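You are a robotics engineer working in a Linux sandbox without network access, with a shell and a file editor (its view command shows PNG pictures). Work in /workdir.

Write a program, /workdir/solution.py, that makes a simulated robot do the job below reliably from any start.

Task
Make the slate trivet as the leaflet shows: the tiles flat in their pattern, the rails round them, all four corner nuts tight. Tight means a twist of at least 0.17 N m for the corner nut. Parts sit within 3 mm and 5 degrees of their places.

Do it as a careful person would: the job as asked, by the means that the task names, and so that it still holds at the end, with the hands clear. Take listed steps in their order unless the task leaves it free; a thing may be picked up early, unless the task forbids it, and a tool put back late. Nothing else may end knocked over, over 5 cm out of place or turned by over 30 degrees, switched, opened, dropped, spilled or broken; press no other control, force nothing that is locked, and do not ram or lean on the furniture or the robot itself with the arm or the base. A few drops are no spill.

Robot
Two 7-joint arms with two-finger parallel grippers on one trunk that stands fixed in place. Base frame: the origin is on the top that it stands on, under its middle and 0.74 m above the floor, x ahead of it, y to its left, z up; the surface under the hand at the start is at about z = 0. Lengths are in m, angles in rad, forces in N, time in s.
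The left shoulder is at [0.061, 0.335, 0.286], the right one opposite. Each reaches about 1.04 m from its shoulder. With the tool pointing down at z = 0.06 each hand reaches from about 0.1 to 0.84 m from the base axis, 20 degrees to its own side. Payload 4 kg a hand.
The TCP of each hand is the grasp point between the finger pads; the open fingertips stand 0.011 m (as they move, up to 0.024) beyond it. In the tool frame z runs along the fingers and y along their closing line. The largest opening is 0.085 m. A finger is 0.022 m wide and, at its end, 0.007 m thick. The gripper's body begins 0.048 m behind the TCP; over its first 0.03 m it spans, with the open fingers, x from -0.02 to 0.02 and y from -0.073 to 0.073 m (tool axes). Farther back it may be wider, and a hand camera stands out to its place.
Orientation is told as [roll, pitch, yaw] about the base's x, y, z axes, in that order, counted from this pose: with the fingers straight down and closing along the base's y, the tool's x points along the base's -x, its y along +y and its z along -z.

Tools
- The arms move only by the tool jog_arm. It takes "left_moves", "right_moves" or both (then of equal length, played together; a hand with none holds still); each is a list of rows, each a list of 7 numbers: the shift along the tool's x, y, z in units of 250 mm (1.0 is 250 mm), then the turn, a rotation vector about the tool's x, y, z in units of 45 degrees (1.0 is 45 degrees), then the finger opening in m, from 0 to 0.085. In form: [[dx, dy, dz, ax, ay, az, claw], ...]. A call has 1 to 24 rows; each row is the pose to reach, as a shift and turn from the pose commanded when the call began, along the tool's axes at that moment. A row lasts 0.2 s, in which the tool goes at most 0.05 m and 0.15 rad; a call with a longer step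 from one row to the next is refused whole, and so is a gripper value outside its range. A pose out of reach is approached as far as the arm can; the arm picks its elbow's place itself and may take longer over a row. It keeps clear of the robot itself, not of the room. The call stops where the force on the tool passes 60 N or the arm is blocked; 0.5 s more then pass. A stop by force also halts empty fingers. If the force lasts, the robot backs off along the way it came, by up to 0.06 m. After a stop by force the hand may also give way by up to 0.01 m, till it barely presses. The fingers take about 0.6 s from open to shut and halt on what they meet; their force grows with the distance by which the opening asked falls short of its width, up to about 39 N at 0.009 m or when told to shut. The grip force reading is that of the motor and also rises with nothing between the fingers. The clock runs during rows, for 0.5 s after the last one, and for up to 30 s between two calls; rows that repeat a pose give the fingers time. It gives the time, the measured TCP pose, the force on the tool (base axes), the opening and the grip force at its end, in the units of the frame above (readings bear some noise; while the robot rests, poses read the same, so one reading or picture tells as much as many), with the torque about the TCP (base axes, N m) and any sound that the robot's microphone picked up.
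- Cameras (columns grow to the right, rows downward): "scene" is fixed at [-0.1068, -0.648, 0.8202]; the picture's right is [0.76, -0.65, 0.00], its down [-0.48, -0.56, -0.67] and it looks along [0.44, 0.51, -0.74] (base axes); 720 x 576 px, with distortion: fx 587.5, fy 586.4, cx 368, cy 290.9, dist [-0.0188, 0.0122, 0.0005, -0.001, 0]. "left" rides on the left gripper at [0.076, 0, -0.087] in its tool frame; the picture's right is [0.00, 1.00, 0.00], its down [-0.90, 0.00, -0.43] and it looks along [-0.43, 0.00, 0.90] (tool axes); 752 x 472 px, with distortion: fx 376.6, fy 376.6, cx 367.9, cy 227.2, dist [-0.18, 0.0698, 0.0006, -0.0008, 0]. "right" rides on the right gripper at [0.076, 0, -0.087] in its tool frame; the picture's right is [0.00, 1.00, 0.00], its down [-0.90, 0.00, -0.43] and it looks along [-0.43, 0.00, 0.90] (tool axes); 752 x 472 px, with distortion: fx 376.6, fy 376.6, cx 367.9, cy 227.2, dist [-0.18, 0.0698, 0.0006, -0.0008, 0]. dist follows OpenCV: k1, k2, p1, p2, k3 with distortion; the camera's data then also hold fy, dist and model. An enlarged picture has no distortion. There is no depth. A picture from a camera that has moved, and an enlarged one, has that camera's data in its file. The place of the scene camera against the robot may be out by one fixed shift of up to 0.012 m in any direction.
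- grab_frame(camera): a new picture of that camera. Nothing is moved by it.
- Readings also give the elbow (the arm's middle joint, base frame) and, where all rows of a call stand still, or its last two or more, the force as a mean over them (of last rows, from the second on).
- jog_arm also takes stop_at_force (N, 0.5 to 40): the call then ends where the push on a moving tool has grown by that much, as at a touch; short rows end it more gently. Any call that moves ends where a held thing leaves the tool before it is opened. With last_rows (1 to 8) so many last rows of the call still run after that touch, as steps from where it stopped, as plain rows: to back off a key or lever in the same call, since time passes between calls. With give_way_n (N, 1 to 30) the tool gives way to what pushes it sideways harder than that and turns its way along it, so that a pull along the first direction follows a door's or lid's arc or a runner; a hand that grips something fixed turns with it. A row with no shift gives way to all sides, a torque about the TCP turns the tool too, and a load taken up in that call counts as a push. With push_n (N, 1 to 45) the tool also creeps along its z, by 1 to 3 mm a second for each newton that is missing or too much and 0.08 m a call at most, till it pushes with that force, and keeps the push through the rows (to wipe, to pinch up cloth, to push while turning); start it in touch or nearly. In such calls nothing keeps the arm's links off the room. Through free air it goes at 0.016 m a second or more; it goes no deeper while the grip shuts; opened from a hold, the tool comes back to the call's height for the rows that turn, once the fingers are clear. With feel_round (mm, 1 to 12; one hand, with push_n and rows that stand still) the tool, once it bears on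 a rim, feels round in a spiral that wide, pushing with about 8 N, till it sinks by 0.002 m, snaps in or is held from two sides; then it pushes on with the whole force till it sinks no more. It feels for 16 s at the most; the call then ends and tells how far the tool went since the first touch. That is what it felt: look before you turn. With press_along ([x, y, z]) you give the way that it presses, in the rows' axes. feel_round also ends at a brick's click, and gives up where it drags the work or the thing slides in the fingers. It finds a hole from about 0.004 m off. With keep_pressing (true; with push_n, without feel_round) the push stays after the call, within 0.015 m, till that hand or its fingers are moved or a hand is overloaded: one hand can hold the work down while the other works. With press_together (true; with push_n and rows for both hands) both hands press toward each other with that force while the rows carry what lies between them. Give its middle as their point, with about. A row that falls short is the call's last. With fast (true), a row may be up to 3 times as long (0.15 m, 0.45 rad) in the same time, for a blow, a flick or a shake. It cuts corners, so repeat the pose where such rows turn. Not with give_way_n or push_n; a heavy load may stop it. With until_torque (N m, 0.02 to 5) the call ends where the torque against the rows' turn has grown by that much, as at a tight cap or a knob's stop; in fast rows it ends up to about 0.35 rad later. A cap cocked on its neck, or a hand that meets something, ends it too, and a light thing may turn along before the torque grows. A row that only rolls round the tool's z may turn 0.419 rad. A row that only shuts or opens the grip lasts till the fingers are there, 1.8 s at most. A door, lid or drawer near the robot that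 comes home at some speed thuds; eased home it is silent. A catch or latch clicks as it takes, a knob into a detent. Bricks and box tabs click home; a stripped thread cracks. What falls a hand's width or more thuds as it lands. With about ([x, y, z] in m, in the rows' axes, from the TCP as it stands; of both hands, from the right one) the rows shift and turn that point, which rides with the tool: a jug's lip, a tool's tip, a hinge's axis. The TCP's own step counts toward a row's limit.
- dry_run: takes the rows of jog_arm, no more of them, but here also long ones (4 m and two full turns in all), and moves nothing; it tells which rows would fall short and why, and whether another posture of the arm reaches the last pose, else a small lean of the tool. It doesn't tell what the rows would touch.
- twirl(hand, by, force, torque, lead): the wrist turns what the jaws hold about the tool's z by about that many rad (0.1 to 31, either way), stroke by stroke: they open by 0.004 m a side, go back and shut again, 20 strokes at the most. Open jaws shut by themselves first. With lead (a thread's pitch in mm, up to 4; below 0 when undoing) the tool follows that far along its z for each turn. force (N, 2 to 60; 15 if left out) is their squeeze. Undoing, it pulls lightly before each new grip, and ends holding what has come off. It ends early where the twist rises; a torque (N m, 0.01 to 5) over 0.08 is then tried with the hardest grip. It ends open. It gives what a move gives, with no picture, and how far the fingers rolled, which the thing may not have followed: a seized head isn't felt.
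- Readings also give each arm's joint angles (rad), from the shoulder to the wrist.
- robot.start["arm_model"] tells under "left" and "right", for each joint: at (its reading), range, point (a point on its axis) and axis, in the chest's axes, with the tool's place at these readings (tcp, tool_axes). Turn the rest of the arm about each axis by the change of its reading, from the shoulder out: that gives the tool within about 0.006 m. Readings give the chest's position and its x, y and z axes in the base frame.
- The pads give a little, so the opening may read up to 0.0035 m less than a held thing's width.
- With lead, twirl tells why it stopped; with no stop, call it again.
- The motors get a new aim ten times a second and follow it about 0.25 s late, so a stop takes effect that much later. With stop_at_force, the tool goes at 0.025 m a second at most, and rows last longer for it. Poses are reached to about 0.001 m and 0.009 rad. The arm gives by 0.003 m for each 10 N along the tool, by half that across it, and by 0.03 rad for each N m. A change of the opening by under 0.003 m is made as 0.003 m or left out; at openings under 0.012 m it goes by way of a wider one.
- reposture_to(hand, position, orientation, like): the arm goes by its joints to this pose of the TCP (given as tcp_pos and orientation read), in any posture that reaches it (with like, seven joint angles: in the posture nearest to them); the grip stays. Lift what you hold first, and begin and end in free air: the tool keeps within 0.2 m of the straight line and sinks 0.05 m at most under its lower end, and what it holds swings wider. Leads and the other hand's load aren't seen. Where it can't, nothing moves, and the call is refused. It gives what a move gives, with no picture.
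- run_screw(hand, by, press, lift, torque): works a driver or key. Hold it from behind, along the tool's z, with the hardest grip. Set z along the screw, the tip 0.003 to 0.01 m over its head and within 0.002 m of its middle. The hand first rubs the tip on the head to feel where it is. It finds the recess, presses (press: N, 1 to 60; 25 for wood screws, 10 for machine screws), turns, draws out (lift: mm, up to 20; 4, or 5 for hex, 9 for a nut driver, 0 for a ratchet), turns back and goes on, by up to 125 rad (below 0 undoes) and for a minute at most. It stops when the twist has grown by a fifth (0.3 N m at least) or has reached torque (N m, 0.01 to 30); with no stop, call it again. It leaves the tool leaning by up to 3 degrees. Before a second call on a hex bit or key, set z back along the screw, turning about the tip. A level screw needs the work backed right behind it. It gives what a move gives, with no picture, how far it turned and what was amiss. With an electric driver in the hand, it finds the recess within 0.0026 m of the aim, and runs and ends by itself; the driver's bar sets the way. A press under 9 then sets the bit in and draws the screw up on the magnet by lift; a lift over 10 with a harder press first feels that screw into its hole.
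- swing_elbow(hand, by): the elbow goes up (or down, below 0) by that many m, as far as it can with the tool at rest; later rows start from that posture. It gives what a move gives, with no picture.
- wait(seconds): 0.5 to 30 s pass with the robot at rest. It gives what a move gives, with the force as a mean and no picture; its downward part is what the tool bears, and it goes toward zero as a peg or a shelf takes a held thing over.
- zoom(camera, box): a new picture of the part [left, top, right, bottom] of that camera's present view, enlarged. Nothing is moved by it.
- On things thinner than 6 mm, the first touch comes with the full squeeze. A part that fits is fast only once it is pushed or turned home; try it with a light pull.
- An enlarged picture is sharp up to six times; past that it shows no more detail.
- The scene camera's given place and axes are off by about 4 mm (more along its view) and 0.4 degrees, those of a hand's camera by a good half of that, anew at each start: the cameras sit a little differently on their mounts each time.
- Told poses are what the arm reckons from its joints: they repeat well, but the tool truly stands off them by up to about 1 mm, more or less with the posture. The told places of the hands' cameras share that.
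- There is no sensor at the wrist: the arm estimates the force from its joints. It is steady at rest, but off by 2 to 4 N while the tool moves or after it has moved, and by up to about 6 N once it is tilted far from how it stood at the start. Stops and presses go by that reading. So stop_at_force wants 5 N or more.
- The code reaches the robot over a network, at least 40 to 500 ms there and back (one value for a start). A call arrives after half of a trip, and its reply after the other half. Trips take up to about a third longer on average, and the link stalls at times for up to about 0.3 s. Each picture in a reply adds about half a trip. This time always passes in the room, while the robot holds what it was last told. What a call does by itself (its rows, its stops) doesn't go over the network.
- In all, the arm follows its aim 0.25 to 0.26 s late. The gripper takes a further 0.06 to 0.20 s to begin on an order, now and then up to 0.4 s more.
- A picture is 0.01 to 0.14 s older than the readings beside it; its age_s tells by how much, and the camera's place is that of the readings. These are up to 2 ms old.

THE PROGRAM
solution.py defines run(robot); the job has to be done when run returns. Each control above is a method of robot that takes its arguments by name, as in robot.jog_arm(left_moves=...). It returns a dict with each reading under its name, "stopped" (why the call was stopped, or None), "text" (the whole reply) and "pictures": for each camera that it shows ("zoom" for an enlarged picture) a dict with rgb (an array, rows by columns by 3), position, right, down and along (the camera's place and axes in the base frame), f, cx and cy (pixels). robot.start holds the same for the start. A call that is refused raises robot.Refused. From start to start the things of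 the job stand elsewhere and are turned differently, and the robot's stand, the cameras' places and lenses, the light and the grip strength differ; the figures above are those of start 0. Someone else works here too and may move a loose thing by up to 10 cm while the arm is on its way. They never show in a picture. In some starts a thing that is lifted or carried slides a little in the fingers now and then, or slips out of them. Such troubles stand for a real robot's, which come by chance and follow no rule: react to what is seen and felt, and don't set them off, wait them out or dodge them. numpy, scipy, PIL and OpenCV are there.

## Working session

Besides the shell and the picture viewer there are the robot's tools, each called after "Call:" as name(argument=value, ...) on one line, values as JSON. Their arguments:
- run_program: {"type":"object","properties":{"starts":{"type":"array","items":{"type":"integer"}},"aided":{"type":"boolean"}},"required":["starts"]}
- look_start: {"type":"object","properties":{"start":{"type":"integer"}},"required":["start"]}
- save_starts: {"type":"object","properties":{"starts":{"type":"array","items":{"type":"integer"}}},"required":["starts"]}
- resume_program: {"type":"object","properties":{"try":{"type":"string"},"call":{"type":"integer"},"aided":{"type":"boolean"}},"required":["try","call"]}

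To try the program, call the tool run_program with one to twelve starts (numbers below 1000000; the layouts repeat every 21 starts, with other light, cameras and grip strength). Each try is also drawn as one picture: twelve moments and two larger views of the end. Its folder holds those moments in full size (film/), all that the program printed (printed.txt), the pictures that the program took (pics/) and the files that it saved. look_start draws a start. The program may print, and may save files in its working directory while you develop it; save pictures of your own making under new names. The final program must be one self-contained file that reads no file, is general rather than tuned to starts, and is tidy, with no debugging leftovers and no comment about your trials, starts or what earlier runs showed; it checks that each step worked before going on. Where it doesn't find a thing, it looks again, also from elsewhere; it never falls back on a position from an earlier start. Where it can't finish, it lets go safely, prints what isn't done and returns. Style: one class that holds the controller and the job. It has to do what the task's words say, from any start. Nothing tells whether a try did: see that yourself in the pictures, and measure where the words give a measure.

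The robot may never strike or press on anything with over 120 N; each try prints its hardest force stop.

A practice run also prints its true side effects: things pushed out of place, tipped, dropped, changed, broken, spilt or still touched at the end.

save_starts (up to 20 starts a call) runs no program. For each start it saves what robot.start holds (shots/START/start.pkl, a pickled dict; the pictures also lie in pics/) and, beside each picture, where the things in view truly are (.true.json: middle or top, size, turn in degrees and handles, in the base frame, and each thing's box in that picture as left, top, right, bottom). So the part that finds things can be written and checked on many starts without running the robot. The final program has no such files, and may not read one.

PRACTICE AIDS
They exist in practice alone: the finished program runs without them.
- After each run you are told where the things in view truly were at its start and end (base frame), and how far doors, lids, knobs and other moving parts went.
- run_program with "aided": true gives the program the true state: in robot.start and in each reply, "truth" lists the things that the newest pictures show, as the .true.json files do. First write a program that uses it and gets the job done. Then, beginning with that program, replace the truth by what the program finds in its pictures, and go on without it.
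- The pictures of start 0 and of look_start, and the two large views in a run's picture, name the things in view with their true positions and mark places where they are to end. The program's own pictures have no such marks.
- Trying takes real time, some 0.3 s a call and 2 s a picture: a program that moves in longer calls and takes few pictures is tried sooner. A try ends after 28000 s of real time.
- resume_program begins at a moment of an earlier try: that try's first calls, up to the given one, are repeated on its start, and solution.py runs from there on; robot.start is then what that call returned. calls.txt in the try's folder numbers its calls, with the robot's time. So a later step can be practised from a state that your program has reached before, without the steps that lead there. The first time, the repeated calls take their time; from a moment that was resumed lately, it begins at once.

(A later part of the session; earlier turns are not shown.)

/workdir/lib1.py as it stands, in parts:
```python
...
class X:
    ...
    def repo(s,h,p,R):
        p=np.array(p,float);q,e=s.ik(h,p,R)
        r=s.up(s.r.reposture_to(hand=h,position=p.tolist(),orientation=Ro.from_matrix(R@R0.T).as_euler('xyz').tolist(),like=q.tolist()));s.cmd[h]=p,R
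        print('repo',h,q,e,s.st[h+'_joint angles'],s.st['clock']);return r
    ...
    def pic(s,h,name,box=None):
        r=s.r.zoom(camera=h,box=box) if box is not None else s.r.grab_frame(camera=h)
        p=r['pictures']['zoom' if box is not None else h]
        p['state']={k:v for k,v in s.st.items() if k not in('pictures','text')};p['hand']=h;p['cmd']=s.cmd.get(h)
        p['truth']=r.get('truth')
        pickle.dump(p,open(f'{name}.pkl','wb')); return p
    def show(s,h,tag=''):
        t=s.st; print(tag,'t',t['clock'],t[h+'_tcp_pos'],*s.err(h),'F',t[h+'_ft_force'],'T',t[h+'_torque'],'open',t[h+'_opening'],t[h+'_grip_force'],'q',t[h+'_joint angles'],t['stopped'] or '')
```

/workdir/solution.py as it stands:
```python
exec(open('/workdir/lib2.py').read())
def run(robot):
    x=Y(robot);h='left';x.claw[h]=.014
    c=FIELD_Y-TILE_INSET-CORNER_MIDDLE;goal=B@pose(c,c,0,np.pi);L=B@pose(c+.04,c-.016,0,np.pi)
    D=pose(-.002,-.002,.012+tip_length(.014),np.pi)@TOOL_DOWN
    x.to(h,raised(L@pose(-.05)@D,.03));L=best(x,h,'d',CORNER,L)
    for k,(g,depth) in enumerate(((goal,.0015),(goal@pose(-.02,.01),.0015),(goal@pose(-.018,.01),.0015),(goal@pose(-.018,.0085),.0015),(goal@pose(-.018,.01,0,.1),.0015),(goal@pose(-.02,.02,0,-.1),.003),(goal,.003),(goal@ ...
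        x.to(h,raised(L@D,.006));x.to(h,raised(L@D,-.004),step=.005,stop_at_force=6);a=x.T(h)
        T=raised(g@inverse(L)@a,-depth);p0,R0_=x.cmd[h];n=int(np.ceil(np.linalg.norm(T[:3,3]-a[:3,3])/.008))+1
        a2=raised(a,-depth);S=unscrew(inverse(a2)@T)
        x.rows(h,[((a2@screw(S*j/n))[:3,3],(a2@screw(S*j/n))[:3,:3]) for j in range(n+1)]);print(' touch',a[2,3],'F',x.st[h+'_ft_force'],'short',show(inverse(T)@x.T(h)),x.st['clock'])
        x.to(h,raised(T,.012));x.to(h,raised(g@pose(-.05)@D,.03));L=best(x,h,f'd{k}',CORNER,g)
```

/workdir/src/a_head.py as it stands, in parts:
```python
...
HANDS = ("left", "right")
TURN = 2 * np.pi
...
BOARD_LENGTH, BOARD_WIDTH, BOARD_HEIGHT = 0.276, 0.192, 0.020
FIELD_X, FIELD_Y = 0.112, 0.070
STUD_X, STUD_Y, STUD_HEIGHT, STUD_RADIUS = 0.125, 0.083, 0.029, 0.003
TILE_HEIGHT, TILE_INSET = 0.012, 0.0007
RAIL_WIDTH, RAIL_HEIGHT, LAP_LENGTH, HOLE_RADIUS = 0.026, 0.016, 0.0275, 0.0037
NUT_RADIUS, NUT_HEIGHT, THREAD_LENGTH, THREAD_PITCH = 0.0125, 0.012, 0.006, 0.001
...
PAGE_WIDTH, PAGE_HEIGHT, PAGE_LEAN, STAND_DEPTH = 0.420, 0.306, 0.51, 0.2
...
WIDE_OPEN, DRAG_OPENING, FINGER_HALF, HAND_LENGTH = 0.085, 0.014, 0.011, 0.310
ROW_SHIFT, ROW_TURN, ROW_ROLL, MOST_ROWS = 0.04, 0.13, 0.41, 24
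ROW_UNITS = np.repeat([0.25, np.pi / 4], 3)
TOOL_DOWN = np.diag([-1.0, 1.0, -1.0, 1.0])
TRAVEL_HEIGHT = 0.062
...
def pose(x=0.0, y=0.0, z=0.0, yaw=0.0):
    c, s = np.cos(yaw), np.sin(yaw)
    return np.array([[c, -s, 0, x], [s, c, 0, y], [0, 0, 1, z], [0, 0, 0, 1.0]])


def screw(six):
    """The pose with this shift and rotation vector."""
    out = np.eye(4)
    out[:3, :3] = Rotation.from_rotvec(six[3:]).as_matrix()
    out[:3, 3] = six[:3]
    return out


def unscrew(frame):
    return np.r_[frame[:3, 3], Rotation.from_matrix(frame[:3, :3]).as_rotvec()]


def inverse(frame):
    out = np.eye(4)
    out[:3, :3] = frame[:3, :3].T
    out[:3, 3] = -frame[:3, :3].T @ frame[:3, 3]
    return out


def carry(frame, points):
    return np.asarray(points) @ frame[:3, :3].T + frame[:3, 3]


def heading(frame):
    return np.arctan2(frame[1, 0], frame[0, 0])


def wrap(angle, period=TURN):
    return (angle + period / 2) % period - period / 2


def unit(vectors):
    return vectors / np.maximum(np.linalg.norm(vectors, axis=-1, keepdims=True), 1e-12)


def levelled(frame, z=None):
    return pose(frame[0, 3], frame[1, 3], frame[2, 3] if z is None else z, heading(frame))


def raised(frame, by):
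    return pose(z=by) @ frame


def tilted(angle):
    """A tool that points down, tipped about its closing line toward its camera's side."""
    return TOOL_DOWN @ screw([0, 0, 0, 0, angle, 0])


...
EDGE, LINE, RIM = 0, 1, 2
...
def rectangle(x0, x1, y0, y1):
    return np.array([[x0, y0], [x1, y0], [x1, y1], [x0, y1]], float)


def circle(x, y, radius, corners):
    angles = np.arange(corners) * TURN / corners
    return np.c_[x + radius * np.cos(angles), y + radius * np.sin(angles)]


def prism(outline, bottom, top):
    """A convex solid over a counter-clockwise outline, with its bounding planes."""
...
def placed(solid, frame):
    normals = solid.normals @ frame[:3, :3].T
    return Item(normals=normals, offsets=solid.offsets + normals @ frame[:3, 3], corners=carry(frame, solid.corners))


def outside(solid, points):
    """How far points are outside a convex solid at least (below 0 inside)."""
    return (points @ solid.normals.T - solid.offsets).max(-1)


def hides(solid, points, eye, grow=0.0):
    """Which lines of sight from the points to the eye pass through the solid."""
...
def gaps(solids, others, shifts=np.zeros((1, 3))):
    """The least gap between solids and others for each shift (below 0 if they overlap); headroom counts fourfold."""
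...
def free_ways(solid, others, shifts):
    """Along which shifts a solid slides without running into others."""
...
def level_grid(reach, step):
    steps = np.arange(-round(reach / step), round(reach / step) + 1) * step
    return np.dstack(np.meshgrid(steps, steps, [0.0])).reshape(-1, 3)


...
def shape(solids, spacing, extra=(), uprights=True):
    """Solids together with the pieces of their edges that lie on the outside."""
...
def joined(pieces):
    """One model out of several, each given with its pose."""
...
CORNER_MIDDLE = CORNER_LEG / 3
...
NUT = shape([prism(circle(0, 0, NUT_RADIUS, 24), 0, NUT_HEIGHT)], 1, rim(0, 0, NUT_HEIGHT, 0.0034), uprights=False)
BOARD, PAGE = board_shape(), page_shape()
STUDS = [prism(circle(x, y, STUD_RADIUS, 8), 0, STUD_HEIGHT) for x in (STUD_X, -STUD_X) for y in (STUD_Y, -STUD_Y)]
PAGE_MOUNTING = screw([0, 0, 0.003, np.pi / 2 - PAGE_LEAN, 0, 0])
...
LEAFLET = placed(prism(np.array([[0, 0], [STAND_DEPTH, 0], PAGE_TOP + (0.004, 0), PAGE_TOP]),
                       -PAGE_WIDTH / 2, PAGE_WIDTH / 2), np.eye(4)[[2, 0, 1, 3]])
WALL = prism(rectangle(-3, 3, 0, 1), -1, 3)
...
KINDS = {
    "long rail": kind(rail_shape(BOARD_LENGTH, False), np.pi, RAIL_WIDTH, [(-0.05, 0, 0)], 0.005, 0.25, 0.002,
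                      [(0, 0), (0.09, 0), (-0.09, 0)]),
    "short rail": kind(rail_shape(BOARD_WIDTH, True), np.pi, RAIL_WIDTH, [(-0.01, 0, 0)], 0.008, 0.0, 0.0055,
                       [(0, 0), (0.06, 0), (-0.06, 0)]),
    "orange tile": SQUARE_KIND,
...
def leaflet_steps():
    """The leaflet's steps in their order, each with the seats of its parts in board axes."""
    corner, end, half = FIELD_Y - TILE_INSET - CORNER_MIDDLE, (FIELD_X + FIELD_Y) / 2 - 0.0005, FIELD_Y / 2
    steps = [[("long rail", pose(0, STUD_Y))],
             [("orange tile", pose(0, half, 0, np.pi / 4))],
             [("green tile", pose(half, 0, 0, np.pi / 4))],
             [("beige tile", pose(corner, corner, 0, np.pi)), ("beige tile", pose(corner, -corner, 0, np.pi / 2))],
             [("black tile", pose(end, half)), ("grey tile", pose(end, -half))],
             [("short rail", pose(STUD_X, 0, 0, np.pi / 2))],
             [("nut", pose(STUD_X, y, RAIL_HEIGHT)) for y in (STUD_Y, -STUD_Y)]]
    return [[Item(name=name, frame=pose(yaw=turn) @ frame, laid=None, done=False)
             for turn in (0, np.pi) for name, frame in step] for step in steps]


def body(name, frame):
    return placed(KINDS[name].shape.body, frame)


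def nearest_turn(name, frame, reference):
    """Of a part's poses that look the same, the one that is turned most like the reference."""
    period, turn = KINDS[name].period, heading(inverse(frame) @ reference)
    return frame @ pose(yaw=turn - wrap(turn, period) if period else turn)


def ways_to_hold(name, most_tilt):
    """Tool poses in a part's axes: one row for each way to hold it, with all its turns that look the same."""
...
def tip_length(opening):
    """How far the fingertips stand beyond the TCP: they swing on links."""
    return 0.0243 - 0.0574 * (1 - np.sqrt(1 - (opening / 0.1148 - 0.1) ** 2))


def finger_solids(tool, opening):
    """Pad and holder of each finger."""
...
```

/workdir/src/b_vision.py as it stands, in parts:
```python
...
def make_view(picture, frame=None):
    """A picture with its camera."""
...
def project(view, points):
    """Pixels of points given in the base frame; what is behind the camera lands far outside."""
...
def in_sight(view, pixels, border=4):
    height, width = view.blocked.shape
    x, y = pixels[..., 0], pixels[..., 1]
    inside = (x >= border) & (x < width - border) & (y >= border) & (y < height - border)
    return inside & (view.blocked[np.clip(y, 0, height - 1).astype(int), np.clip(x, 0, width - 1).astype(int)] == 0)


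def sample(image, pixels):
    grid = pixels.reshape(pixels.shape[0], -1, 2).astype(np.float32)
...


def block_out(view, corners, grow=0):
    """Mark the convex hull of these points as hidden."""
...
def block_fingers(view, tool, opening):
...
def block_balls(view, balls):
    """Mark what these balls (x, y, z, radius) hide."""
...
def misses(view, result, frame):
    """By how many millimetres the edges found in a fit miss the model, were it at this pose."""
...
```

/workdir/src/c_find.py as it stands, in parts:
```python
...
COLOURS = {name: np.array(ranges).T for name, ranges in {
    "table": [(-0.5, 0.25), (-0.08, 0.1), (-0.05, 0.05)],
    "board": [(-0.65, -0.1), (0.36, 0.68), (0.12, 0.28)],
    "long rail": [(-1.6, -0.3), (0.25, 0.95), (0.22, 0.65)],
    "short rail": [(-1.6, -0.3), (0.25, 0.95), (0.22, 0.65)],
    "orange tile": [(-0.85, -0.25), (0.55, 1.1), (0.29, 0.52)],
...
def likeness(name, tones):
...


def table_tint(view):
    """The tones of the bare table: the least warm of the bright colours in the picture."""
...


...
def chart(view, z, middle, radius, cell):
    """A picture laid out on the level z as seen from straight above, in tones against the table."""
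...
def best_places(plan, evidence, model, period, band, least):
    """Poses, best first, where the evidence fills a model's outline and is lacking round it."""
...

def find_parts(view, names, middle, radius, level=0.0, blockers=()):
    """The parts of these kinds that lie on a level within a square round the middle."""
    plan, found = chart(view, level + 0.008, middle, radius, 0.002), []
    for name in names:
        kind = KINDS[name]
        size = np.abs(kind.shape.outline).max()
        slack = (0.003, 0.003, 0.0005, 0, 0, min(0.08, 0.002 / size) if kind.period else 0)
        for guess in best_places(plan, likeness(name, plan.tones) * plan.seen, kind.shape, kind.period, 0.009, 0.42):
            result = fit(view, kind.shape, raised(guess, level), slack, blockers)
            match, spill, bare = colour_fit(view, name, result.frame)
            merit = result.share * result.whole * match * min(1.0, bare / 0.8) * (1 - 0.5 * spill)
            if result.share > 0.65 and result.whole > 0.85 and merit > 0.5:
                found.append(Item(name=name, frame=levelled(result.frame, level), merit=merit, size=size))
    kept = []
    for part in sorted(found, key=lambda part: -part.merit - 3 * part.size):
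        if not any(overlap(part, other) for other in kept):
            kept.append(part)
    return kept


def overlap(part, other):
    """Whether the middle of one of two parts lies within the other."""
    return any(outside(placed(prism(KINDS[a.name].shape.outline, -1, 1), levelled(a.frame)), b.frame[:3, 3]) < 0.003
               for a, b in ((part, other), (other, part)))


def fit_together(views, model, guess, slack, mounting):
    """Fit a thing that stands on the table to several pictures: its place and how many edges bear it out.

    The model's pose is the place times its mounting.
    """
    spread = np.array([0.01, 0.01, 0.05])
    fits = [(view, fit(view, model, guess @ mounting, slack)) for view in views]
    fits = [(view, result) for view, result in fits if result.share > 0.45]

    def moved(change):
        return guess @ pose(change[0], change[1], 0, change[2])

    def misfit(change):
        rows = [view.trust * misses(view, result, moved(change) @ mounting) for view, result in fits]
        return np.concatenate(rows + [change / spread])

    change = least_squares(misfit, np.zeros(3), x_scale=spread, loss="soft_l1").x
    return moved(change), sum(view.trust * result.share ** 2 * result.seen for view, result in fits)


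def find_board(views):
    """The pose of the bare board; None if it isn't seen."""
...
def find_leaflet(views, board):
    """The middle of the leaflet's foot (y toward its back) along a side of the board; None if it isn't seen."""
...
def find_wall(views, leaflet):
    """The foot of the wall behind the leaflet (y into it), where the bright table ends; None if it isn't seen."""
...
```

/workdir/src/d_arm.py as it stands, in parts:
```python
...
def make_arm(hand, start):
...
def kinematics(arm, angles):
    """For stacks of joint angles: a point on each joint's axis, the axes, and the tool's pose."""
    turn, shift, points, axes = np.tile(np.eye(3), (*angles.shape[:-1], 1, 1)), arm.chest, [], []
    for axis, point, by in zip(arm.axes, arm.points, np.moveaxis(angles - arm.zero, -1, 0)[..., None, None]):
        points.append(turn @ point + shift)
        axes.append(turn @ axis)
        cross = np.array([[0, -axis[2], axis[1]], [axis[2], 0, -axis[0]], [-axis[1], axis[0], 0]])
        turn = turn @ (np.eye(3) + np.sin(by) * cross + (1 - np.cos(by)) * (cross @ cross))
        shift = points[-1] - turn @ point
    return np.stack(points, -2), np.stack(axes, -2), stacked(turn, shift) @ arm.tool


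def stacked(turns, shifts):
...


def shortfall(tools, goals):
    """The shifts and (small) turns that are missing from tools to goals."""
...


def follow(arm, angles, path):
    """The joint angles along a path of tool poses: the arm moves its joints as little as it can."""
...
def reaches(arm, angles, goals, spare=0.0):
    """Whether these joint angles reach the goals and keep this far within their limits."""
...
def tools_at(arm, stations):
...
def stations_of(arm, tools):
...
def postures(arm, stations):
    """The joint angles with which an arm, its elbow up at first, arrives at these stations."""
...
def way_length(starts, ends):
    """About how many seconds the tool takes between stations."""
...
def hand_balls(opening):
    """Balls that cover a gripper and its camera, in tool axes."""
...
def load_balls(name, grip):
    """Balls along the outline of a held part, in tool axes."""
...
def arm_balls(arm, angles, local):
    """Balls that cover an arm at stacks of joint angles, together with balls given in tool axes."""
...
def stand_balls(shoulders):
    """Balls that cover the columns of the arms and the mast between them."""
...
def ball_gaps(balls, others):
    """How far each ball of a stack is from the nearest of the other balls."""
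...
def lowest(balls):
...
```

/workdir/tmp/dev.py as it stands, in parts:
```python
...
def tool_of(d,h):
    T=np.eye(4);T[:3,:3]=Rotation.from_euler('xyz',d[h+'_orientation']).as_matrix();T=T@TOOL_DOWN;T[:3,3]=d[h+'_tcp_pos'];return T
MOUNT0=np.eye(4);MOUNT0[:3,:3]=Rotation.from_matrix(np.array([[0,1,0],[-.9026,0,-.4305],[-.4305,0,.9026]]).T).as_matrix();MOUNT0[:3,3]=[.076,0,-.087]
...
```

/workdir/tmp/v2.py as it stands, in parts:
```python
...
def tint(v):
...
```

```bash
cd /workdir; python - <<'E'
s=open('src/a_head.py').read()
s=s.replace('''    corner, end, half = FIELD_Y - TILE_INSET - CORNER_MIDDLE, (FIELD_X + FIELD_Y) / 2 - 0.0005, FIELD_Y / 2
''','''    corner, half = FIELD_Y - TILE_INSET - CORNER_MIDDLE, FIELD_Y / 2
    # End tiles keep clear of the short rails, and the first of a pair goes against the long rail to leave room.
    end, snug = (FIELD_X + FIELD_Y) / 2 - 0.0005, half + 0.001
''')
s=s.replace('''             [("black tile", pose(end, half)), ("grey tile", pose(end, -half))],
''','''             [("black tile", pose(end, snug))],
             [("grey tile", pose(end, -half))],
''')
open('src/a_head.py','w').write(s)
s=open('src/c_find.py').read()
s=s.replace('''def find_parts(''','''def hue_fit(view, name, frame):
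    """How much of a part's top has its hue, however bright it is."""
    model = KINDS[name].shape
    ring = np.vstack([model.outline, (model.outline + np.roll(model.outline, -1, 0)) / 2])
    points = np.vstack([np.c_[share * ring, np.full(len(ring), model.top)] for share in (0.45, 0.6, 0.75)])
    pixels = project(view, carry(frame, points))
    tones = sample(view.tones, pixels[None])[0][in_sight(view, pixels)] - view.tint
    tones[:, 0] = COLOURS[name][:, 0].mean()
    return likeness(name, tones).mean() if len(tones) else 0.0


def find_parts(''')
open('src/c_find.py','w').write(s)
E
cat > src/e_job.py <<'E'
# ---------------------------------------------------------------- the controller and the job

LOOK_HEIGHT, SURVEY_HEIGHT, PRESS_DEPTH = 0.07, 0.28, 0.0016
TABLE = prism(rectangle(-3, 3, -3, 3), -1, 0)


class TrivetMaker:
    """Finds the kit on the table and puts it together in the leaflet's order.

    Whatever goes wrong on the way raises RuntimeError; the job then takes stock and goes on from what it sees.
    """

    def __init__(self, robot):
        self.robot, self.readings = robot, dict(robot.start)
        self.arms = [make_arm(hand, robot.start) for hand in HANDS]
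        self.stand = stand_balls([arm.shoulder for arm in self.arms])
        self.steps = leaflet_steps()
        self.seats = [seat for step in self.steps for seat in step]
        self.board = self.leaflet = self.wall = self.active = self.lost = None
        self.board_in_doubt = False
        self.loose, self.table_points = [], [arm.shoulder[:2] for arm in self.arms]
        self.dice = np.random.default_rng(0)

    def say(self, text):
        print(f"{self.readings['clock']:7.1f} s  {text}")

    # ------------------------------------------------------------ controls

    def call(self, control, **arguments):
        reply = getattr(self.robot, control)(**arguments)
        self.readings.update(reply)
        return reply

    def read(self, arm, name):
        return np.array(self.readings[f"{arm.hand}_{name}"], float)

    def tool(self, arm):
        turn = Rotation.from_euler("xyz", self.read(arm, "orientation")).as_matrix()
        return stacked(turn, self.read(arm, "tcp_pos")) @ TOOL_DOWN

    def station(self, arm):
        station, wrist = stations_of(arm, self.tool(arm)), arm.sign * self.read(arm, "joint angles")[6]
        station[ROLL] = wrist + wrap(station[ROLL] - wrist)
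        return station

    def other(self, arm):
        return self.arms[arm is self.arms[0]]

    def jog(self, arm, rows, **options):
        """Play rows of shifts, turns and openings; tells whether the hand stopped at a touch."""
        moves = np.round(np.array(rows) / [*ROW_UNITS, 1], 6).tolist()
        stopped = self.call("jog_arm", **{f"{arm.hand}_moves": moves}, **options)["stopped"]
        self.feel_load(arm)
        if stopped and not options:
            arm.mishaps.append(self.station(arm))
            raise RuntimeError(f"the {arm.hand} hand was stopped: {stopped}")
        return bool(stopped)

    def feel_load(self, arm):
        if arm.load and self.read(arm, "opening") < KINDS[arm.load.name].width - 0.006:
            self.lost = Item(name=arm.load.name, frame=self.tool(arm) @ inverse(arm.load.grip))
            arm.load = None
            raise RuntimeError(f"the {self.lost.name} slipped out of the {arm.hand} hand")

    def play(self, arm, path, **options):
        """Go through tool poses. Rows count from the measured pose, so a short move takes up the arm's error."""
        for first in range(0, len(path), MOST_ROWS):
            back, poses = inverse(self.tool(arm)), path[first:first + MOST_ROWS]
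            if self.jog(arm, [[*unscrew(back @ frame), arm.claw] for frame in poses], **options):
                return True
            if np.abs(shortfall(self.tool(arm), poses[-1]) / np.repeat([0.012, 0.04], 3)).max() > 1:
                arm.mishaps.append(stations_of(arm, poses[-1]))
                raise RuntimeError(f"the {arm.hand} hand fell short of its aim")
        return False

    def line(self, start, goal, step=ROW_SHIFT):
        change = unscrew(inverse(start) @ goal)
        count = 1 + int(max(np.linalg.norm(change[:3]) / step, np.linalg.norm(change[3:]) / ROW_TURN))
        return [start @ screw(change * k / count) for k in range(1, count + 1)]

    def move(self, arm, goal):
        self.play(arm, self.line(self.tool(arm), goal))

    def lower(self, arm, goal, force=8):
        """Go down slowly; tells whether something was touched on the way."""
        return self.play(arm, self.line(self.tool(arm), goal, 0.005), stop_at_force=force)

    def settle(self, arm, goal, within=0.0004, turned=0.006):
        """Go to a pose near by, and correct till the readings agree with it."""
        for _ in range(4):
            self.move(arm, goal)
            missing = shortfall(self.tool(arm), goal)
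            if np.hypot(*missing[:2]) < within and abs(missing[5]) < turned:
                break

    def set_claw(self, arm, opening):
        arm.claw = min(WIDE_OPEN, float(opening))
        self.jog(arm, [[0, 0, 0, 0, 0, 0, arm.claw]])

    # ------------------------------------------------------------ getting about

    def cover(self, arm):
        """Balls that cover the hand and what it holds, in tool axes."""
        hand = hand_balls(min(WIDE_OPEN, max(arm.claw, self.read(arm, "opening"))))
        return np.vstack([hand, load_balls(arm.load.name, arm.load.grip)]) if arm.load else hand

    def balls(self, arm):
        return arm_balls(arm, self.read(arm, "joint angles"), self.cover(arm))

    def clearance(self, balls, others=None):
        """How far each set of balls stays from the leaflet, the wall, the stand and other balls."""
        room = [outside(placed(solid, frame), balls[..., :3]) - balls[..., 3]
                for solid, frame in ((LEAFLET, self.leaflet), (WALL, self.wall))]
        room += [ball_gaps(balls, self.stand) - 0.008]
        room += [] if others is None else [ball_gaps(balls, others) - 0.02]
        return np.min(room, 0).min(-1)

    def effort(self, arm, tools, opening):
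        """How awkward each of a stack of tool poses is for an arm; infinite where it can't take the pose."""
        flat = tools.reshape(-1, 4, 4)
        stations, costs = stations_of(arm, flat), np.full(len(flat), np.inf)
        near = (np.abs(stations[:, REACH] - 0.45) < 0.28) & (np.abs(stations[:, ROLL]) < 3.0)
        if near.any():
            stations = stations[near]
            angles = postures(arm, stations)
            balls = arm_balls(arm, angles, hand_balls(min(opening, WIDE_OPEN)))
            room, bulk = self.clearance(balls), balls[:, balls[0, :, 3] > 0.015]
            studs = np.c_[carry(self.board, [stud.corners[8:].mean(0) for stud in STUDS]), np.zeros(4)]
            good = reaches(arm, angles, flat[near], 0.025) & (room > 0.005)
            good &= (lowest(bulk) > 0.018) & (ball_gaps(bulk, studs).min(-1) > 0.003)
            excess = np.c_[0.04 - room, np.hypot(*stations[:, OUTWARD:].T), np.abs(stations[:, ROLL]) - 2.2,
                           0.8 - angles[:, 3], angles[:, 3] - 2.3, 0.2 - angles[:, 5]]
            cost = excess.clip(0) @ (200, 10, 4, 6, 12, 4)
            for mishap in arm.mishaps:
                cost += 8 * (way_length(mishap, stations) < 0.4)
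            costs[near] = np.where(good, cost, np.inf)
        return costs.reshape(tools.shape[:-2])

    def approach_cost(self, arm, tools):
        return way_length(self.station(arm), stations_of(arm, tools)) + 5 * (arm is not self.active)

    def route(self, arm, end, others=None):
        """Tool poses that lead to a station clear of everything, and the balls that they sweep; None if there are none."""
        local, start, angles = self.cover(arm), self.station(arm), self.read(arm, "joint angles")
        lifted = np.array([start, end])
        for station, tool in zip(lifted, tools_at(arm, lifted)):
            station[HEIGHT] += max(0, TRAVEL_HEIGHT - (carry(tool, local[:, :3])[:, 2] - local[:, 3]).min())
        for attempt in range(120):
            mix = np.sort(self.dice.uniform(-0.3, 1.3, (2, 6)), 0).clip(0, 1) if attempt > 3 else np.outer((0.2, 0.8), np.ones(6))
            vias = lifted[0] + mix * (lifted[1] - lifted[0])
            vias[:, HEIGHT] += (0, 0.04, 0.1, 0.2)[attempt % 4]
            vias += self.dice.normal(size=(2, 6)) * (0.3, 0.1, 0, 0.6, 0.15, 0.15) * min(1, max(0, attempt - 3) / 30)
            corners = [start, lifted[0], *(vias if attempt else []), lifted[1], end]
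            legs = [leg(arm, a, b) for a, b in zip(corners, corners[1:])]
            path = tools_at(arm, np.vstack([start, *legs]))
            joints = follow(arm, angles, path)
            balls = arm_balls(arm, joints, local)
            room, aloft = self.clearance(balls, others), balls[len(legs[0]):len(path) - len(legs[-1])]
            if (reaches(arm, joints, path, -0.01)[1:].all() and lowest(aloft).min() > TRAVEL_HEIGHT - 0.006
                    and room[-1] > 0 and room.min() > min(0.025, room[0], room[-1]) - 0.003):
                return Item(path=path[1:], balls=balls)
        return None

    def travel(self, arm, goal, opening=None):
        """Take a hand to a tool pose anywhere, with the other arm out of its way."""
        self.active, arm.claw = arm, arm.claw if opening is None else min(WIDE_OPEN, opening)
        if not arm.load:
            self.straighten(arm)
        route = self.route(arm, stations_of(arm, goal))
        if route is None:
            arm.mishaps.append(stations_of(arm, goal))
            raise RuntimeError(f"the {arm.hand} hand has no clear way")
        self.make_way(self.other(arm), route.balls.reshape(-1, 4))
        self.play(arm, route.path)

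    def make_way(self, arm, swept):
        """Park an idle arm clear of the balls that the other will sweep."""
        if ball_gaps(self.balls(arm), swept).min() > 0.05:
            return
        self.straighten(arm)
        here = self.station(arm)
        parks = np.array([(bearing, reach, height, np.clip(here[ROLL], -2, 2), 0, 0) for bearing in np.arange(-1.5, 1.6, 0.25)
                          for reach in (0.28, 0.4) for height in (0.15, 0.27, 0.38)])
        balls = arm_balls(arm, postures(arm, parks), self.cover(arm))
        room, over_board = ball_gaps(balls, swept).min(-1), ball_gaps(balls, np.c_[self.board[None, :3, 3], 0.2]).min(-1)
        cost = self.effort(arm, tools_at(arm, parks), WIDE_OPEN) + way_length(here, parks)
        cost += 60 * (0.2 - room).clip(0) + 20 * (0.2 - over_board).clip(0) + np.where(room > 0.025, 0, np.inf)
        for index in np.argsort(cost)[:min(4, np.isfinite(cost).sum())]:
            if room[index] < ball_gaps(self.balls(arm), swept).min() + 0.01:
                return
            route = self.route(arm, parks[index], self.balls(self.other(arm)))
            if route:
                self.play(arm, route.path)
                return
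        raise RuntimeError(f"the {arm.hand} arm can't get out of the way")

    def straighten(self, arm, allowed=0.55):
        """Bring an empty arm back to its elbow-up posture if it has strayed from that."""
        if np.abs(postures(arm, self.station(arm)[None])[0] - self.read(arm, "joint angles")).max() < allowed:
            return
        if self.station(arm)[HEIGHT] < 0.13:
            self.move(arm, raised(self.tool(arm), 0.14 - self.station(arm)[HEIGHT]))
        here, angles = self.station(arm), self.read(arm, "joint angles")
        ends = here + self.dice.normal(size=(150, 6)) * (0.3, 0.08, 0.05, 0.3, 0, 0)
        ends = ends.clip((-1.5, 0.3, 0.16, -2.6, 0, 0), (1.5, 0.62, 0.38, 2.6, 0, 0))
        goals = postures(arm, ends)
        balls = arm_balls(arm, np.linspace(angles, goals, 20), self.cover(arm))
        room = self.clearance(balls, self.balls(self.other(arm)))
        good = (room.min(0) > np.minimum(0.02, room[0] - 0.003)) & (lowest(balls).min(0) > TRAVEL_HEIGHT)
        cost = np.abs(goals - angles).max(1) + 30 * (0.06 - room.min(0)).clip(0) + np.where(good, 0, np.inf)
        cost += self.effort(arm, tools_at(arm, ends), WIDE_OPEN) / 5
        if np.isfinite(cost.min()):
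            tool = tools_at(arm, ends[cost.argmin()])
            self.call("reposture_to", hand=arm.hand, position=tool[:3, 3].tolist(), like=goals[cost.argmin()].tolist(),
                      orientation=Rotation.from_matrix((tool @ TOOL_DOWN)[:3, :3]).as_euler("xyz").tolist())

    # ------------------------------------------------------------ looking

    def view_of(self, picture, arm=None):
        """A picture of an arm's camera, or of the scene camera, with what the robot itself hides marked."""
        view = make_view(picture)
        view.told, view.trust = view.frame, 1.0 if arm else 0.15
        block_balls(view, np.vstack([self.balls(other) for other in self.arms if other is not arm]))
        if arm:
            view.frame = view.told @ arm.mount
            block_fingers(view, self.tool(arm), min(WIDE_OPEN, self.read(arm, "opening")))
        view.tint = table_tint(view)
        if arm:
            arm.tint = view.tint if arm.tint is None else arm.tint
            view.tint[1:] = arm.tint[1:]
        return view

    def look(self, arm):
        return self.view_of(self.call("grab_frame", camera=arm.hand)["pictures"][arm.hand], arm)

    def laid_parts(self):
        return [seat for seat in self.seats if seat.laid is not None]

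    def assembly(self):
        """The board with all that has been laid on it, as one model."""
        model = joined([(BOARD, np.eye(4))] + [(KINDS[seat.name].shape, seat.laid) for seat in self.laid_parts()])
        model.solids += STUDS
        return model

    def clutter(self, but=None):
        """The solids of everything on the table but one part."""
        return ([body(part.name, part.frame) for part in self.loose if part is not but]
                + [body(seat.name, self.board @ seat.laid) for seat in self.laid_parts() if seat is not but]
                + [placed(solid, self.board) for solid in [BOARD.body, *STUDS]])

    def on_board(self, part):
        return outside(prism(BOARD.outline, -1, 1), carry(inverse(self.board), part.frame[:3, 3])) < 0

    def wanted(self, name):
        """How many parts of a kind must be lying about."""
        return (sum(seat.name == name and seat.laid is None for seat in self.seats)
                - sum(arm.load.name == name for arm in self.arms if arm.load))

    def known(self, name):
        return [part for part in self.loose if part.name == name]

    def forget(self, *parts):
        self.loose = [other for other in self.loose if not any(other is part for part in parts)]

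    def locate_board(self, view, blockers=(), guesses=None):
        """Measure the board anew; what lies on it goes along."""
        model, snug, results = self.assembly(), (0.0015, 0.0015, 0.001, 0.003, 0.003, 0.008), []
        blockers = [*blockers, placed(LEAFLET, self.leaflet)]
        for guess in guesses or [levelled(self.board, BOARD_HEIGHT)]:
            results.append(fit(view, model, guess, snug, blockers))
            if results[-1].share < 0.6:
                rough = fit(view, model, guess, (0.008, 0.008, 0, 0, 0, 0.05), blockers)
                results.append(fit(view, model, rough.frame, snug, blockers))
        best = max(results, key=lambda result: result.share * (result.seen > 30))
        self.board_in_doubt = best.share < 0.55 or best.seen <= 30
        if self.board_in_doubt:
            raise RuntimeError("the board isn't where it was")
        for part in filter(self.on_board, self.loose):
            part.frame = best.frame @ inverse(self.board) @ part.frame
        self.board = best.frame

    def spot(self, view, part, guesses=()):
        """Measure a part where it is thought to lie; tells whether it is there."""
        sort, blockers, results = KINDS[part.name], self.clutter(part), []
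        lever = np.abs(sort.shape.outline).max() if sort.period else np.inf
        for reach, guess in itertools.product((0.0015, 0.005), [part.frame, *guesses]):
            result = fit(view, sort.shape, guess, (reach, reach, 0.0003, 0, 0, 0.6 * reach / lever), blockers)
            results.append((result.share * (result.whole > 0.3) * (hue_fit(view, part.name, result.frame) > 0.4), result.frame))
            if results[-1][0] > 0.85:
                break
        share, frame = max(results, key=lambda result: result[0])
        if share > 0.62:
            part.frame, part.distance = frame, np.linalg.norm(frame[:3, 3] - view.frame[:3, 3])
        return share > 0.62

    def notice(self, view, middle, radius):
        """Note the parts that a picture shows lying on the table round a point."""
        view = Item(**{**vars(view), "blocked": view.blocked.copy()})
        block_balls(view, self.stand)
        block_out(view, placed(LEAFLET, self.leaflet).corners, 2)
        block_out(view, carry(self.board, prism(BOARD.outline, -0.012, 0).corners))
        found = find_parts(view, [name for name in KINDS if self.wanted(name)], middle, radius)
        found = [part for part in found if outside(placed(WALL, self.wall), part.frame[:3, 3]) > 0 and not self.on_board(part)]
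        for part in found:
            part.distance = np.linalg.norm(part.frame[:3, 3] - view.frame[:3, 3])
            self.table_points.append(part.frame[:2, 3])
            same = next((old for old in self.known(part.name) if apart(old, part) < 0.015), None)
            if same is None:
                self.forget(*[old for old in self.loose if overlap(old, part)])
                unseen = [old for old in self.known(part.name) if all(apart(old, new) > 0.015 for new in found)]
                if unseen and len(self.known(part.name)) >= self.wanted(part.name):
                    self.forget(min(unseen, key=lambda old: apart(old, part)))
                self.loose.append(part)
            elif part.distance < same.distance or apart(same, part) > 0.003:
                same.frame, same.distance = nearest_turn(part.name, part.frame, same.frame), part.distance

    def lookouts(self, cells, height):
        """Poses from which a hand can survey the table, each with the cells that it would see."""
        stations = np.array([(bearing, reach, height, roll, 0, 0) for bearing in np.arange(-1.6, 1.7, 0.32)
                             for reach in (0.3, 0.43, 0.56, 0.68) for roll in (-2.3, -1.2, 0, 1.2, 2.3)])
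        out = []
        for arm in self.arms:
            tools, view = tools_at(arm, stations), arm.blank
            for tool, cost in zip(tools, self.effort(arm, tools, WIDE_OPEN)):
                if np.isfinite(cost) and np.linalg.norm(tool[:2, 3] - self.board[:2, 3]) < 0.6:
                    seen = self.shows(Item(**{**vars(view), "frame": tool @ view.frame}), cells)
                    out.append(Item(arm=arm, tool=tool, cost=cost, seen=seen))
        return out

    def shows(self, view, cells):
        eye = view.frame[:3, 3]
        return (in_sight(view, project(view, cells), 25) & (unit(eye - cells)[:, 2] > 0.6)
                & ~hides(placed(LEAFLET, self.leaflet), cells, eye))

    def survey(self, names, around, spread, most_views, height=SURVEY_HEIGHT):
        """Look over the table, most of all round a point, till all parts of these kinds are known."""
        cells = level_grid(0.75, 0.03) + self.board[:3, 3] * (1, 1, 0)
        cells = cells[(outside(placed(WALL, self.wall), cells) > 0.01) & (cells[:, 0] > -0.06)]
        weights = np.exp(-(np.linalg.norm(cells[:, :2] - around, axis=1) / spread) ** 4) + 0.003
        lookouts = self.lookouts(cells, height)
        for _ in range(min(most_views, len(lookouts))):
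            if all(len(self.known(name)) >= self.wanted(name) for name in names):
                return
            gains = [weights @ out.seen / (10 + out.cost + self.approach_cost(out.arm, out.tool)) for out in lookouts]
            best = lookouts.pop(int(np.argmax(gains * self.dice.uniform(0.9, 1, len(gains)))))
            self.travel(best.arm, best.tool, WIDE_OPEN)
            view = self.look(best.arm)
            self.notice(view, view.frame[:2, 3] + 0.12 * view.frame[:2, 2], 1.7 * height)
            block_balls(view, self.stand)
            weights[self.shows(view, cells)] *= 0.25

    # ------------------------------------------------------------ getting to know the place

    def find_room(self):
        """Find the board, the leaflet and the wall."""
        pictures = self.robot.start["pictures"]
        views = [self.view_of(pictures[arm.hand], arm) for arm in self.arms]
        for arm, view in zip(self.arms, views):
            arm.blank = Item(**{**vars(view), "frame": inverse(self.tool(arm)) @ view.frame, "blocked": 0 * view.blocked})
            block_fingers(arm.blank, np.eye(4), WIDE_OPEN)
        views.append(self.view_of(pictures["scene"]))
        for attempt in range(4):
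            for view in views:
                block_balls(view, self.stand)
            self.board = find_board(views)
            self.leaflet = None if self.board is None else find_leaflet(views, self.board)
            if self.leaflet is not None:
                break
            if attempt == 3:
                raise RuntimeError("the board and its leaflet can't be found")
            for arm in self.arms:
                self.move(arm, raised(self.tool(arm), 0.02) @ pose(yaw=0.7 * np.sign(self.station(arm)[ROLL])))
                views.append(self.look(arm))
        for view in views:
            block_out(view, placed(LEAFLET, self.leaflet).corners, 4)
        self.wall = find_wall(views, self.leaflet)
        if self.wall is None:
            self.wall = self.leaflet @ pose(y=STAND_DEPTH)
        self.table_points += list(carry(self.board, BOARD.body.corners)[:, :2])

    def calibrate(self, arm):
        """Find how a hand's camera truly sits, from the lines on the board seen from several sides."""
        tools = np.array([[pose(*self.board[:2, 3], z, yaw) @ pose(x=0.15 * z) @ TOOL_DOWN for z in (0.1, 0.17)]
                          for yaw in np.arange(0, TURN, TURN / 24)])
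        costs, rolls = self.effort(arm, tools, WIDE_OPEN).max(1), stations_of(arm, tools[:, 0])[:, ROLL]
        order = [k for k in np.argsort(-rolls * np.sign(self.station(arm)[ROLL])) if costs[k] < costs.min() + 3]
        if not order:
            raise RuntimeError(f"the {arm.hand} hand can't get over the board")
        seen = []
        for count, k in enumerate(np.linspace(0, len(order) - 1, 4).round().astype(int)):
            self.travel(arm, tools[order[k], 1 - count % 2], WIDE_OPEN)
            view = self.look(arm)
            result = fit(view, BOARD, levelled(self.board, BOARD_HEIGHT), (0.005, 0.005, 0.003, 0.01, 0.01, 0.02))
            self.board_in_doubt = result.share < 0.5
            if self.board_in_doubt:
                raise RuntimeError("the board isn't where it was")
            result.good &= result.edges[:, 13] == LINE
            seen.append((view, result))
        spread, start = np.r_[np.repeat([0.003, 0.006], 3), 0.01, 0.01, 0.05], levelled(self.board, BOARD_HEIGHT)

        def misfit(change):
            for view, _ in seen:
                view.frame = view.told @ screw(change[:6])
            board = start @ pose(change[6], change[7], 0, change[8])
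            return np.concatenate([misses(view, result, board) for view, result in seen] + [change / spread])

        solution = least_squares(misfit, np.zeros(9), x_scale=spread, loss="soft_l1")
        if np.percentile(np.abs(misfit(solution.x)), 90) > 1.0:
            raise RuntimeError(f"the views of the {arm.hand} camera disagree")
        arm.mount, self.board = screw(solution.x[:6]), start @ pose(*solution.x[6:8], 0, solution.x[8])
        for view, _ in seen:
            self.notice(view, self.board[:2, 3], 0.3)
        return [view for view, _ in seen]

    def find_board_again(self):
        """Look for the board round where it was, from well above."""
        arm = next((arm for arm in self.arms if arm.load), None)
        tools = np.array([pose(*self.board[:2, 3], 0.24, yaw) @ pose(x=0.04) @ TOOL_DOWN for yaw in np.arange(0, TURN, 0.4)])
        arm, tool = self.easiest([arm] if arm else self.arms, tools[None], WIDE_OPEN, 3)
        self.travel(arm, tools[tool], None if arm.load else WIDE_OPEN)
        view = self.look(arm)
        plan = chart(view, BOARD_HEIGHT, self.board[:2, 3], 0.32, 0.004)
        evidence = np.where(plan.seen, 1 - likeness("table", plan.tones), 0.5)
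        guesses = [raised(guess, BOARD_HEIGHT) for guess in best_places(plan, evidence, BOARD, np.pi, 0.014, 0.25)[:3]]
        guesses = [nearest_turn("long rail", guess, self.board) for guess in guesses] + [levelled(self.board, BOARD_HEIGHT)]
        self.locate_board(view, self.load_solids(arm), guesses)

    # ------------------------------------------------------------ planning

    def easiest(self, arms, tools, opening, whim=0.0):
        """The arm, and the index along the stack's second axis, for which all tool poses along its first are easiest."""
        costs = np.array([self.effort(arm, tools, opening).max(0) + self.approach_cost(arm, tools[0]) for arm in arms])
        if not np.isfinite(costs.min()):
            raise RuntimeError("no hand can get there")
        k, index = np.unravel_index((costs + whim * self.dice.random(costs.shape)).argmin(), costs.shape)
        return arms[k], index

    def handling(self, arm, name, frames, ways):
        """The effort of holding a part at each of these poses in each way and turn, and the tool's poses."""
        tools = np.array(frames)[:, None, None] @ ways
        return self.effort(arm, np.stack([tools, raised(tools, LOOK_HEIGHT)]), KINDS[name].width + 0.016).max(0), tools

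    def finger_room(self, part, grip):
        """How far each finger can stand off a part on the way down to it; 0 if they don't fit."""
        others, tool, width = self.clutter(part) + [TABLE], part.frame @ grip, KINDS[part.name].width
        return next((room for room in (0.008, 0.005, 0.003) if gaps(
            finger_solids(tool, width + 2 * room) + finger_solids(tool, width), others)[0] > 0.0018), 0)

    def landing(self, seat, grip):
        """Where, in board axes, to set a part down for a seat; None if there is no room.

        A tile lands where the fingers have room, and from where it can be slid to its seat.
        """
        if not seat.name.endswith("tile"):
            return seat.frame
        others = [placed(solid, inverse(self.board)) for solid in self.clutter()]
        tile = body(seat.name, raised(seat.frame, 0.002))
        solids, best = [tile] + finger_solids(seat.frame @ grip, KINDS[seat.name].width + 0.007), np.zeros(3)
        for reach, step in ((0.052, 0.002), (0.002, 0.0002)):
            shifts = best + level_grid(reach, step)
            shifts = shifts[outside(prism(BOARD.outline, -1, 1), seat.frame[:3, 3] + shifts) < -0.018]
            room = gaps(solids, others, shifts)
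            shifts, room = shifts[room > -0.0008], room[room > -0.0008]
            free = free_ways(tile, others, shifts) if len(shifts) else []
            if not np.any(free):
                return None
            choice = np.argmax(np.minimum(room, 0.0025) - 0.015 * np.linalg.norm(shifts, axis=1) - ~free)
            best = shifts[choice]
        return pose(*best) @ seat.frame if room[choice] > 0.0003 else None

    def spots(self, name, seats):
        """Free places on the table, each with the effort of taking a part from there to a seat."""
        points = self.dice.uniform((0.1, -0.7, 0), (0.8, 0.7, 0), (500, 3))
        points = points[Delaunay(self.table_points).find_simplex(points[:, :2]) >= 0]
        others = self.clutter() + [placed(LEAFLET, self.leaflet), placed(WALL, self.wall)]
        frames = []
        for yaw in self.dice.uniform(0, TURN, 8):
            free = points[gaps([body(name, pose(yaw=yaw))], others, points) > 0.03]
            frames += [pose(*point, yaw) for point in self.dice.permutation(free)[:10]]
        frames = [frame for frame in frames if self.clearance(load_balls(name, inverse(frame))) > 0.03]
        if not frames:
            raise RuntimeError("there is no free place on the table")
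        ways, onward = ways_to_hold(name, KINDS[name].tilt), np.inf
        for arm in self.arms:
            taking = self.handling(arm, name, frames, ways)[0].min(2)
            giving = self.handling(arm, name, [self.board @ seat.frame for seat in seats], ways)[0].min((0, 2))
            onward = np.minimum(onward, (taking + giving).min(1))
        return frames, onward

    def plan_pick(self, parts, seats, by_way_of_table=False):
        """The arm, part and grip with which a part gets most easily to a seat, or to a free place; None if none does."""
        name, options = parts[0].name, []
        ways = ways_to_hold(name, 0.8 if by_way_of_table else KINDS[name].tilt)
        targets, onward = self.spots(name, seats) if by_way_of_table else ([self.board @ seat.frame for seat in seats], [0])
        for arm in self.arms:
            taking, starts = self.handling(arm, name, [part.frame for part in parts], ways)
            if np.isfinite(taking).any():
                giving, ends = self.handling(arm, name, targets, ways)
                between = way_length(stations_of(arm, starts)[:, None, :, :, None], stations_of(arm, ends)[:, :, None])
                costs = ((taking + self.approach_cost(arm, starts))[:, None, :, :, None] + between
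                         + (giving + np.reshape(onward, (-1, 1, 1)))[:, :, None])
                options += [(costs[index], arm, index) for index in zip(*np.nonzero(np.isfinite(costs)))]
        rooms, landings, plans = {}, {}, []
        for cost, arm, (part, target, way, first, second) in sorted(options, key=lambda option: option[0]):
            if plans and cost > min(plan.cost for plan in plans):
                break
            if (part, way, first) not in rooms:
                rooms[part, way, first] = self.finger_room(parts[part], ways[way, first])
            if rooms[part, way, first] and (target, way, second) not in landings:
                landings[target, way, second] = by_way_of_table or self.landing(seats[target], ways[way, second]) is not None
            if rooms[part, way, first] and landings[target, way, second]:
                plans.append(Item(cost=cost + 800 * (0.008 - rooms[part, way, first]), arm=arm, part=parts[part],
                                  grip=ways[way, first], relay=by_way_of_table))
        return min(plans, key=lambda plan: plan.cost, default=None)

    def better_place(self, part):
        """The shift that makes a part easier to take: away from what crowds it, and into easy reach."""
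        shifts, others, name = level_grid(0.12, 0.008), self.clutter(part), part.name
        places, size = part.frame[:3, 3] + shifts, np.abs(KINDS[name].shape.outline).max()
        usable = free_ways(body(name, raised(part.frame, 0.002)), others, shifts)
        if self.on_board(part):
            usable &= outside(prism(BOARD.outline, -1, 1), carry(inverse(self.board), places)) < -0.018
        else:
            hull = Delaunay([*self.table_points, *(places[len(places) // 2, :2] + circle(0, 0, 0.03, 6))])
            usable &= hull.find_simplex(places[:, :2]) >= 0
        crowding = np.mean([(0.008 - gaps(finger_solids(part.frame @ grip, KINDS[name].width), others, shifts)).clip(0)
                            for grip in ways_to_hold(name, 0).reshape(-1, 4, 4)], 0)
        remote = np.min([(np.abs(np.linalg.norm((places - arm.shoulder)[:, :2], axis=1) - 0.48) - 0.16).clip(0)
                         for arm in self.arms], 0)
        hemmed = (0.05 - self.clearance(np.c_[places, np.full(len(places), size)][:, None])).clip(0)
        cost = 10 * crowding + remote + hemmed + 0.1 * np.linalg.norm(shifts, axis=1) + np.where(usable, 0, np.inf)
        cost[len(cost) // 2] = np.inf
        if not np.isfinite(cost.min()):
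            raise RuntimeError(f"the {name} can be neither taken nor slid")
        return shifts[cost.argmin()]

    def plan_touch(self, part, shift):
        """The arm, its pose for dragging a part by the top, and its pose for looking at the part, both in part axes."""
        sort, options = KINDS[part.name], []
        for x, y in sort.touches:
            point = carry(part.frame, (x, y, sort.shape.top))
            stances = [(heading(self.tool(arm)) + np.pi + turn, 0.0) for arm in self.arms for turn in np.arange(0, TURN, TURN / 8)]
            stances += [(np.arctan2(*(arm.shoulder - point)[1::-1]) + turn, tilt) for arm in self.arms
                        for turn in (0, -0.4, 0.4) for tilt in (-0.7, -0.4, 0.5, 0.85, 1.0, 1.15)]
            for yaw, tilt in stances:
                tips = tilted(tilt) @ pose(FINGER_HALF * np.sign(tilt), 0, -tip_length(DRAG_OPENING))
                options.append([pose(*point, yaw) @ tips, pose(*point, yaw) @ pose(0.035, 0, 0.04) @ tips])
        options = np.array(options).swapaxes(0, 1)
        arm, index = self.easiest(self.arms, np.concatenate([options, pose(*shift) @ options]), DRAG_OPENING)
        return arm, *(inverse(part.frame) @ options[:, index])

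    # ------------------------------------------------------------ handling parts

    def find_near(self, arm, part):
        """Look at a loose part from close by, and at what lies round it; tells whether it is where it was."""
        view, before = self.look(arm), part.frame
        if self.on_board(part):
            self.locate_board(view, [body(part.name, part.frame)])
        else:
            self.notice(view, before[:2, 3], 0.12)
        if not any(part is other for other in self.loose):
            return False
        if not self.spot(view, part):
            self.forget(part)
            self.lost = part
            raise RuntimeError(f"the {part.name} isn't where it was")
        return np.abs(shortfall(part.frame, before) / np.repeat([0.012, 0.15], 3)).max() < 1

    def pick(self, plan):
        arm, part, width = plan.arm, plan.part, KINDS[plan.part.name].width
        self.travel(arm, raised(part.frame @ plan.grip, LOOK_HEIGHT), width + 0.03)
        room = self.find_near(arm, part) and self.finger_room(part, plan.grip)
        if not room:
            return
        goal, arm.claw = part.frame @ plan.grip, min(WIDE_OPEN, width + 2 * room)
        self.settle(arm, raised(goal, 0.022), room / 5, 0.02)
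        if self.lower(arm, goal) and self.tool(arm)[2, 3] > goal[2, 3] + 0.003:
            raise RuntimeError(f"the fingers met something on the way down to the {part.name}")
        grip = inverse(part.frame) @ self.tool(arm)
        self.set_claw(arm, 0)
        if not -0.004 < self.read(arm, "opening") - width < 0.0025:
            self.set_claw(arm, width + 2 * room)
            raise RuntimeError(f"the fingers did not close on the {part.name} as they should")
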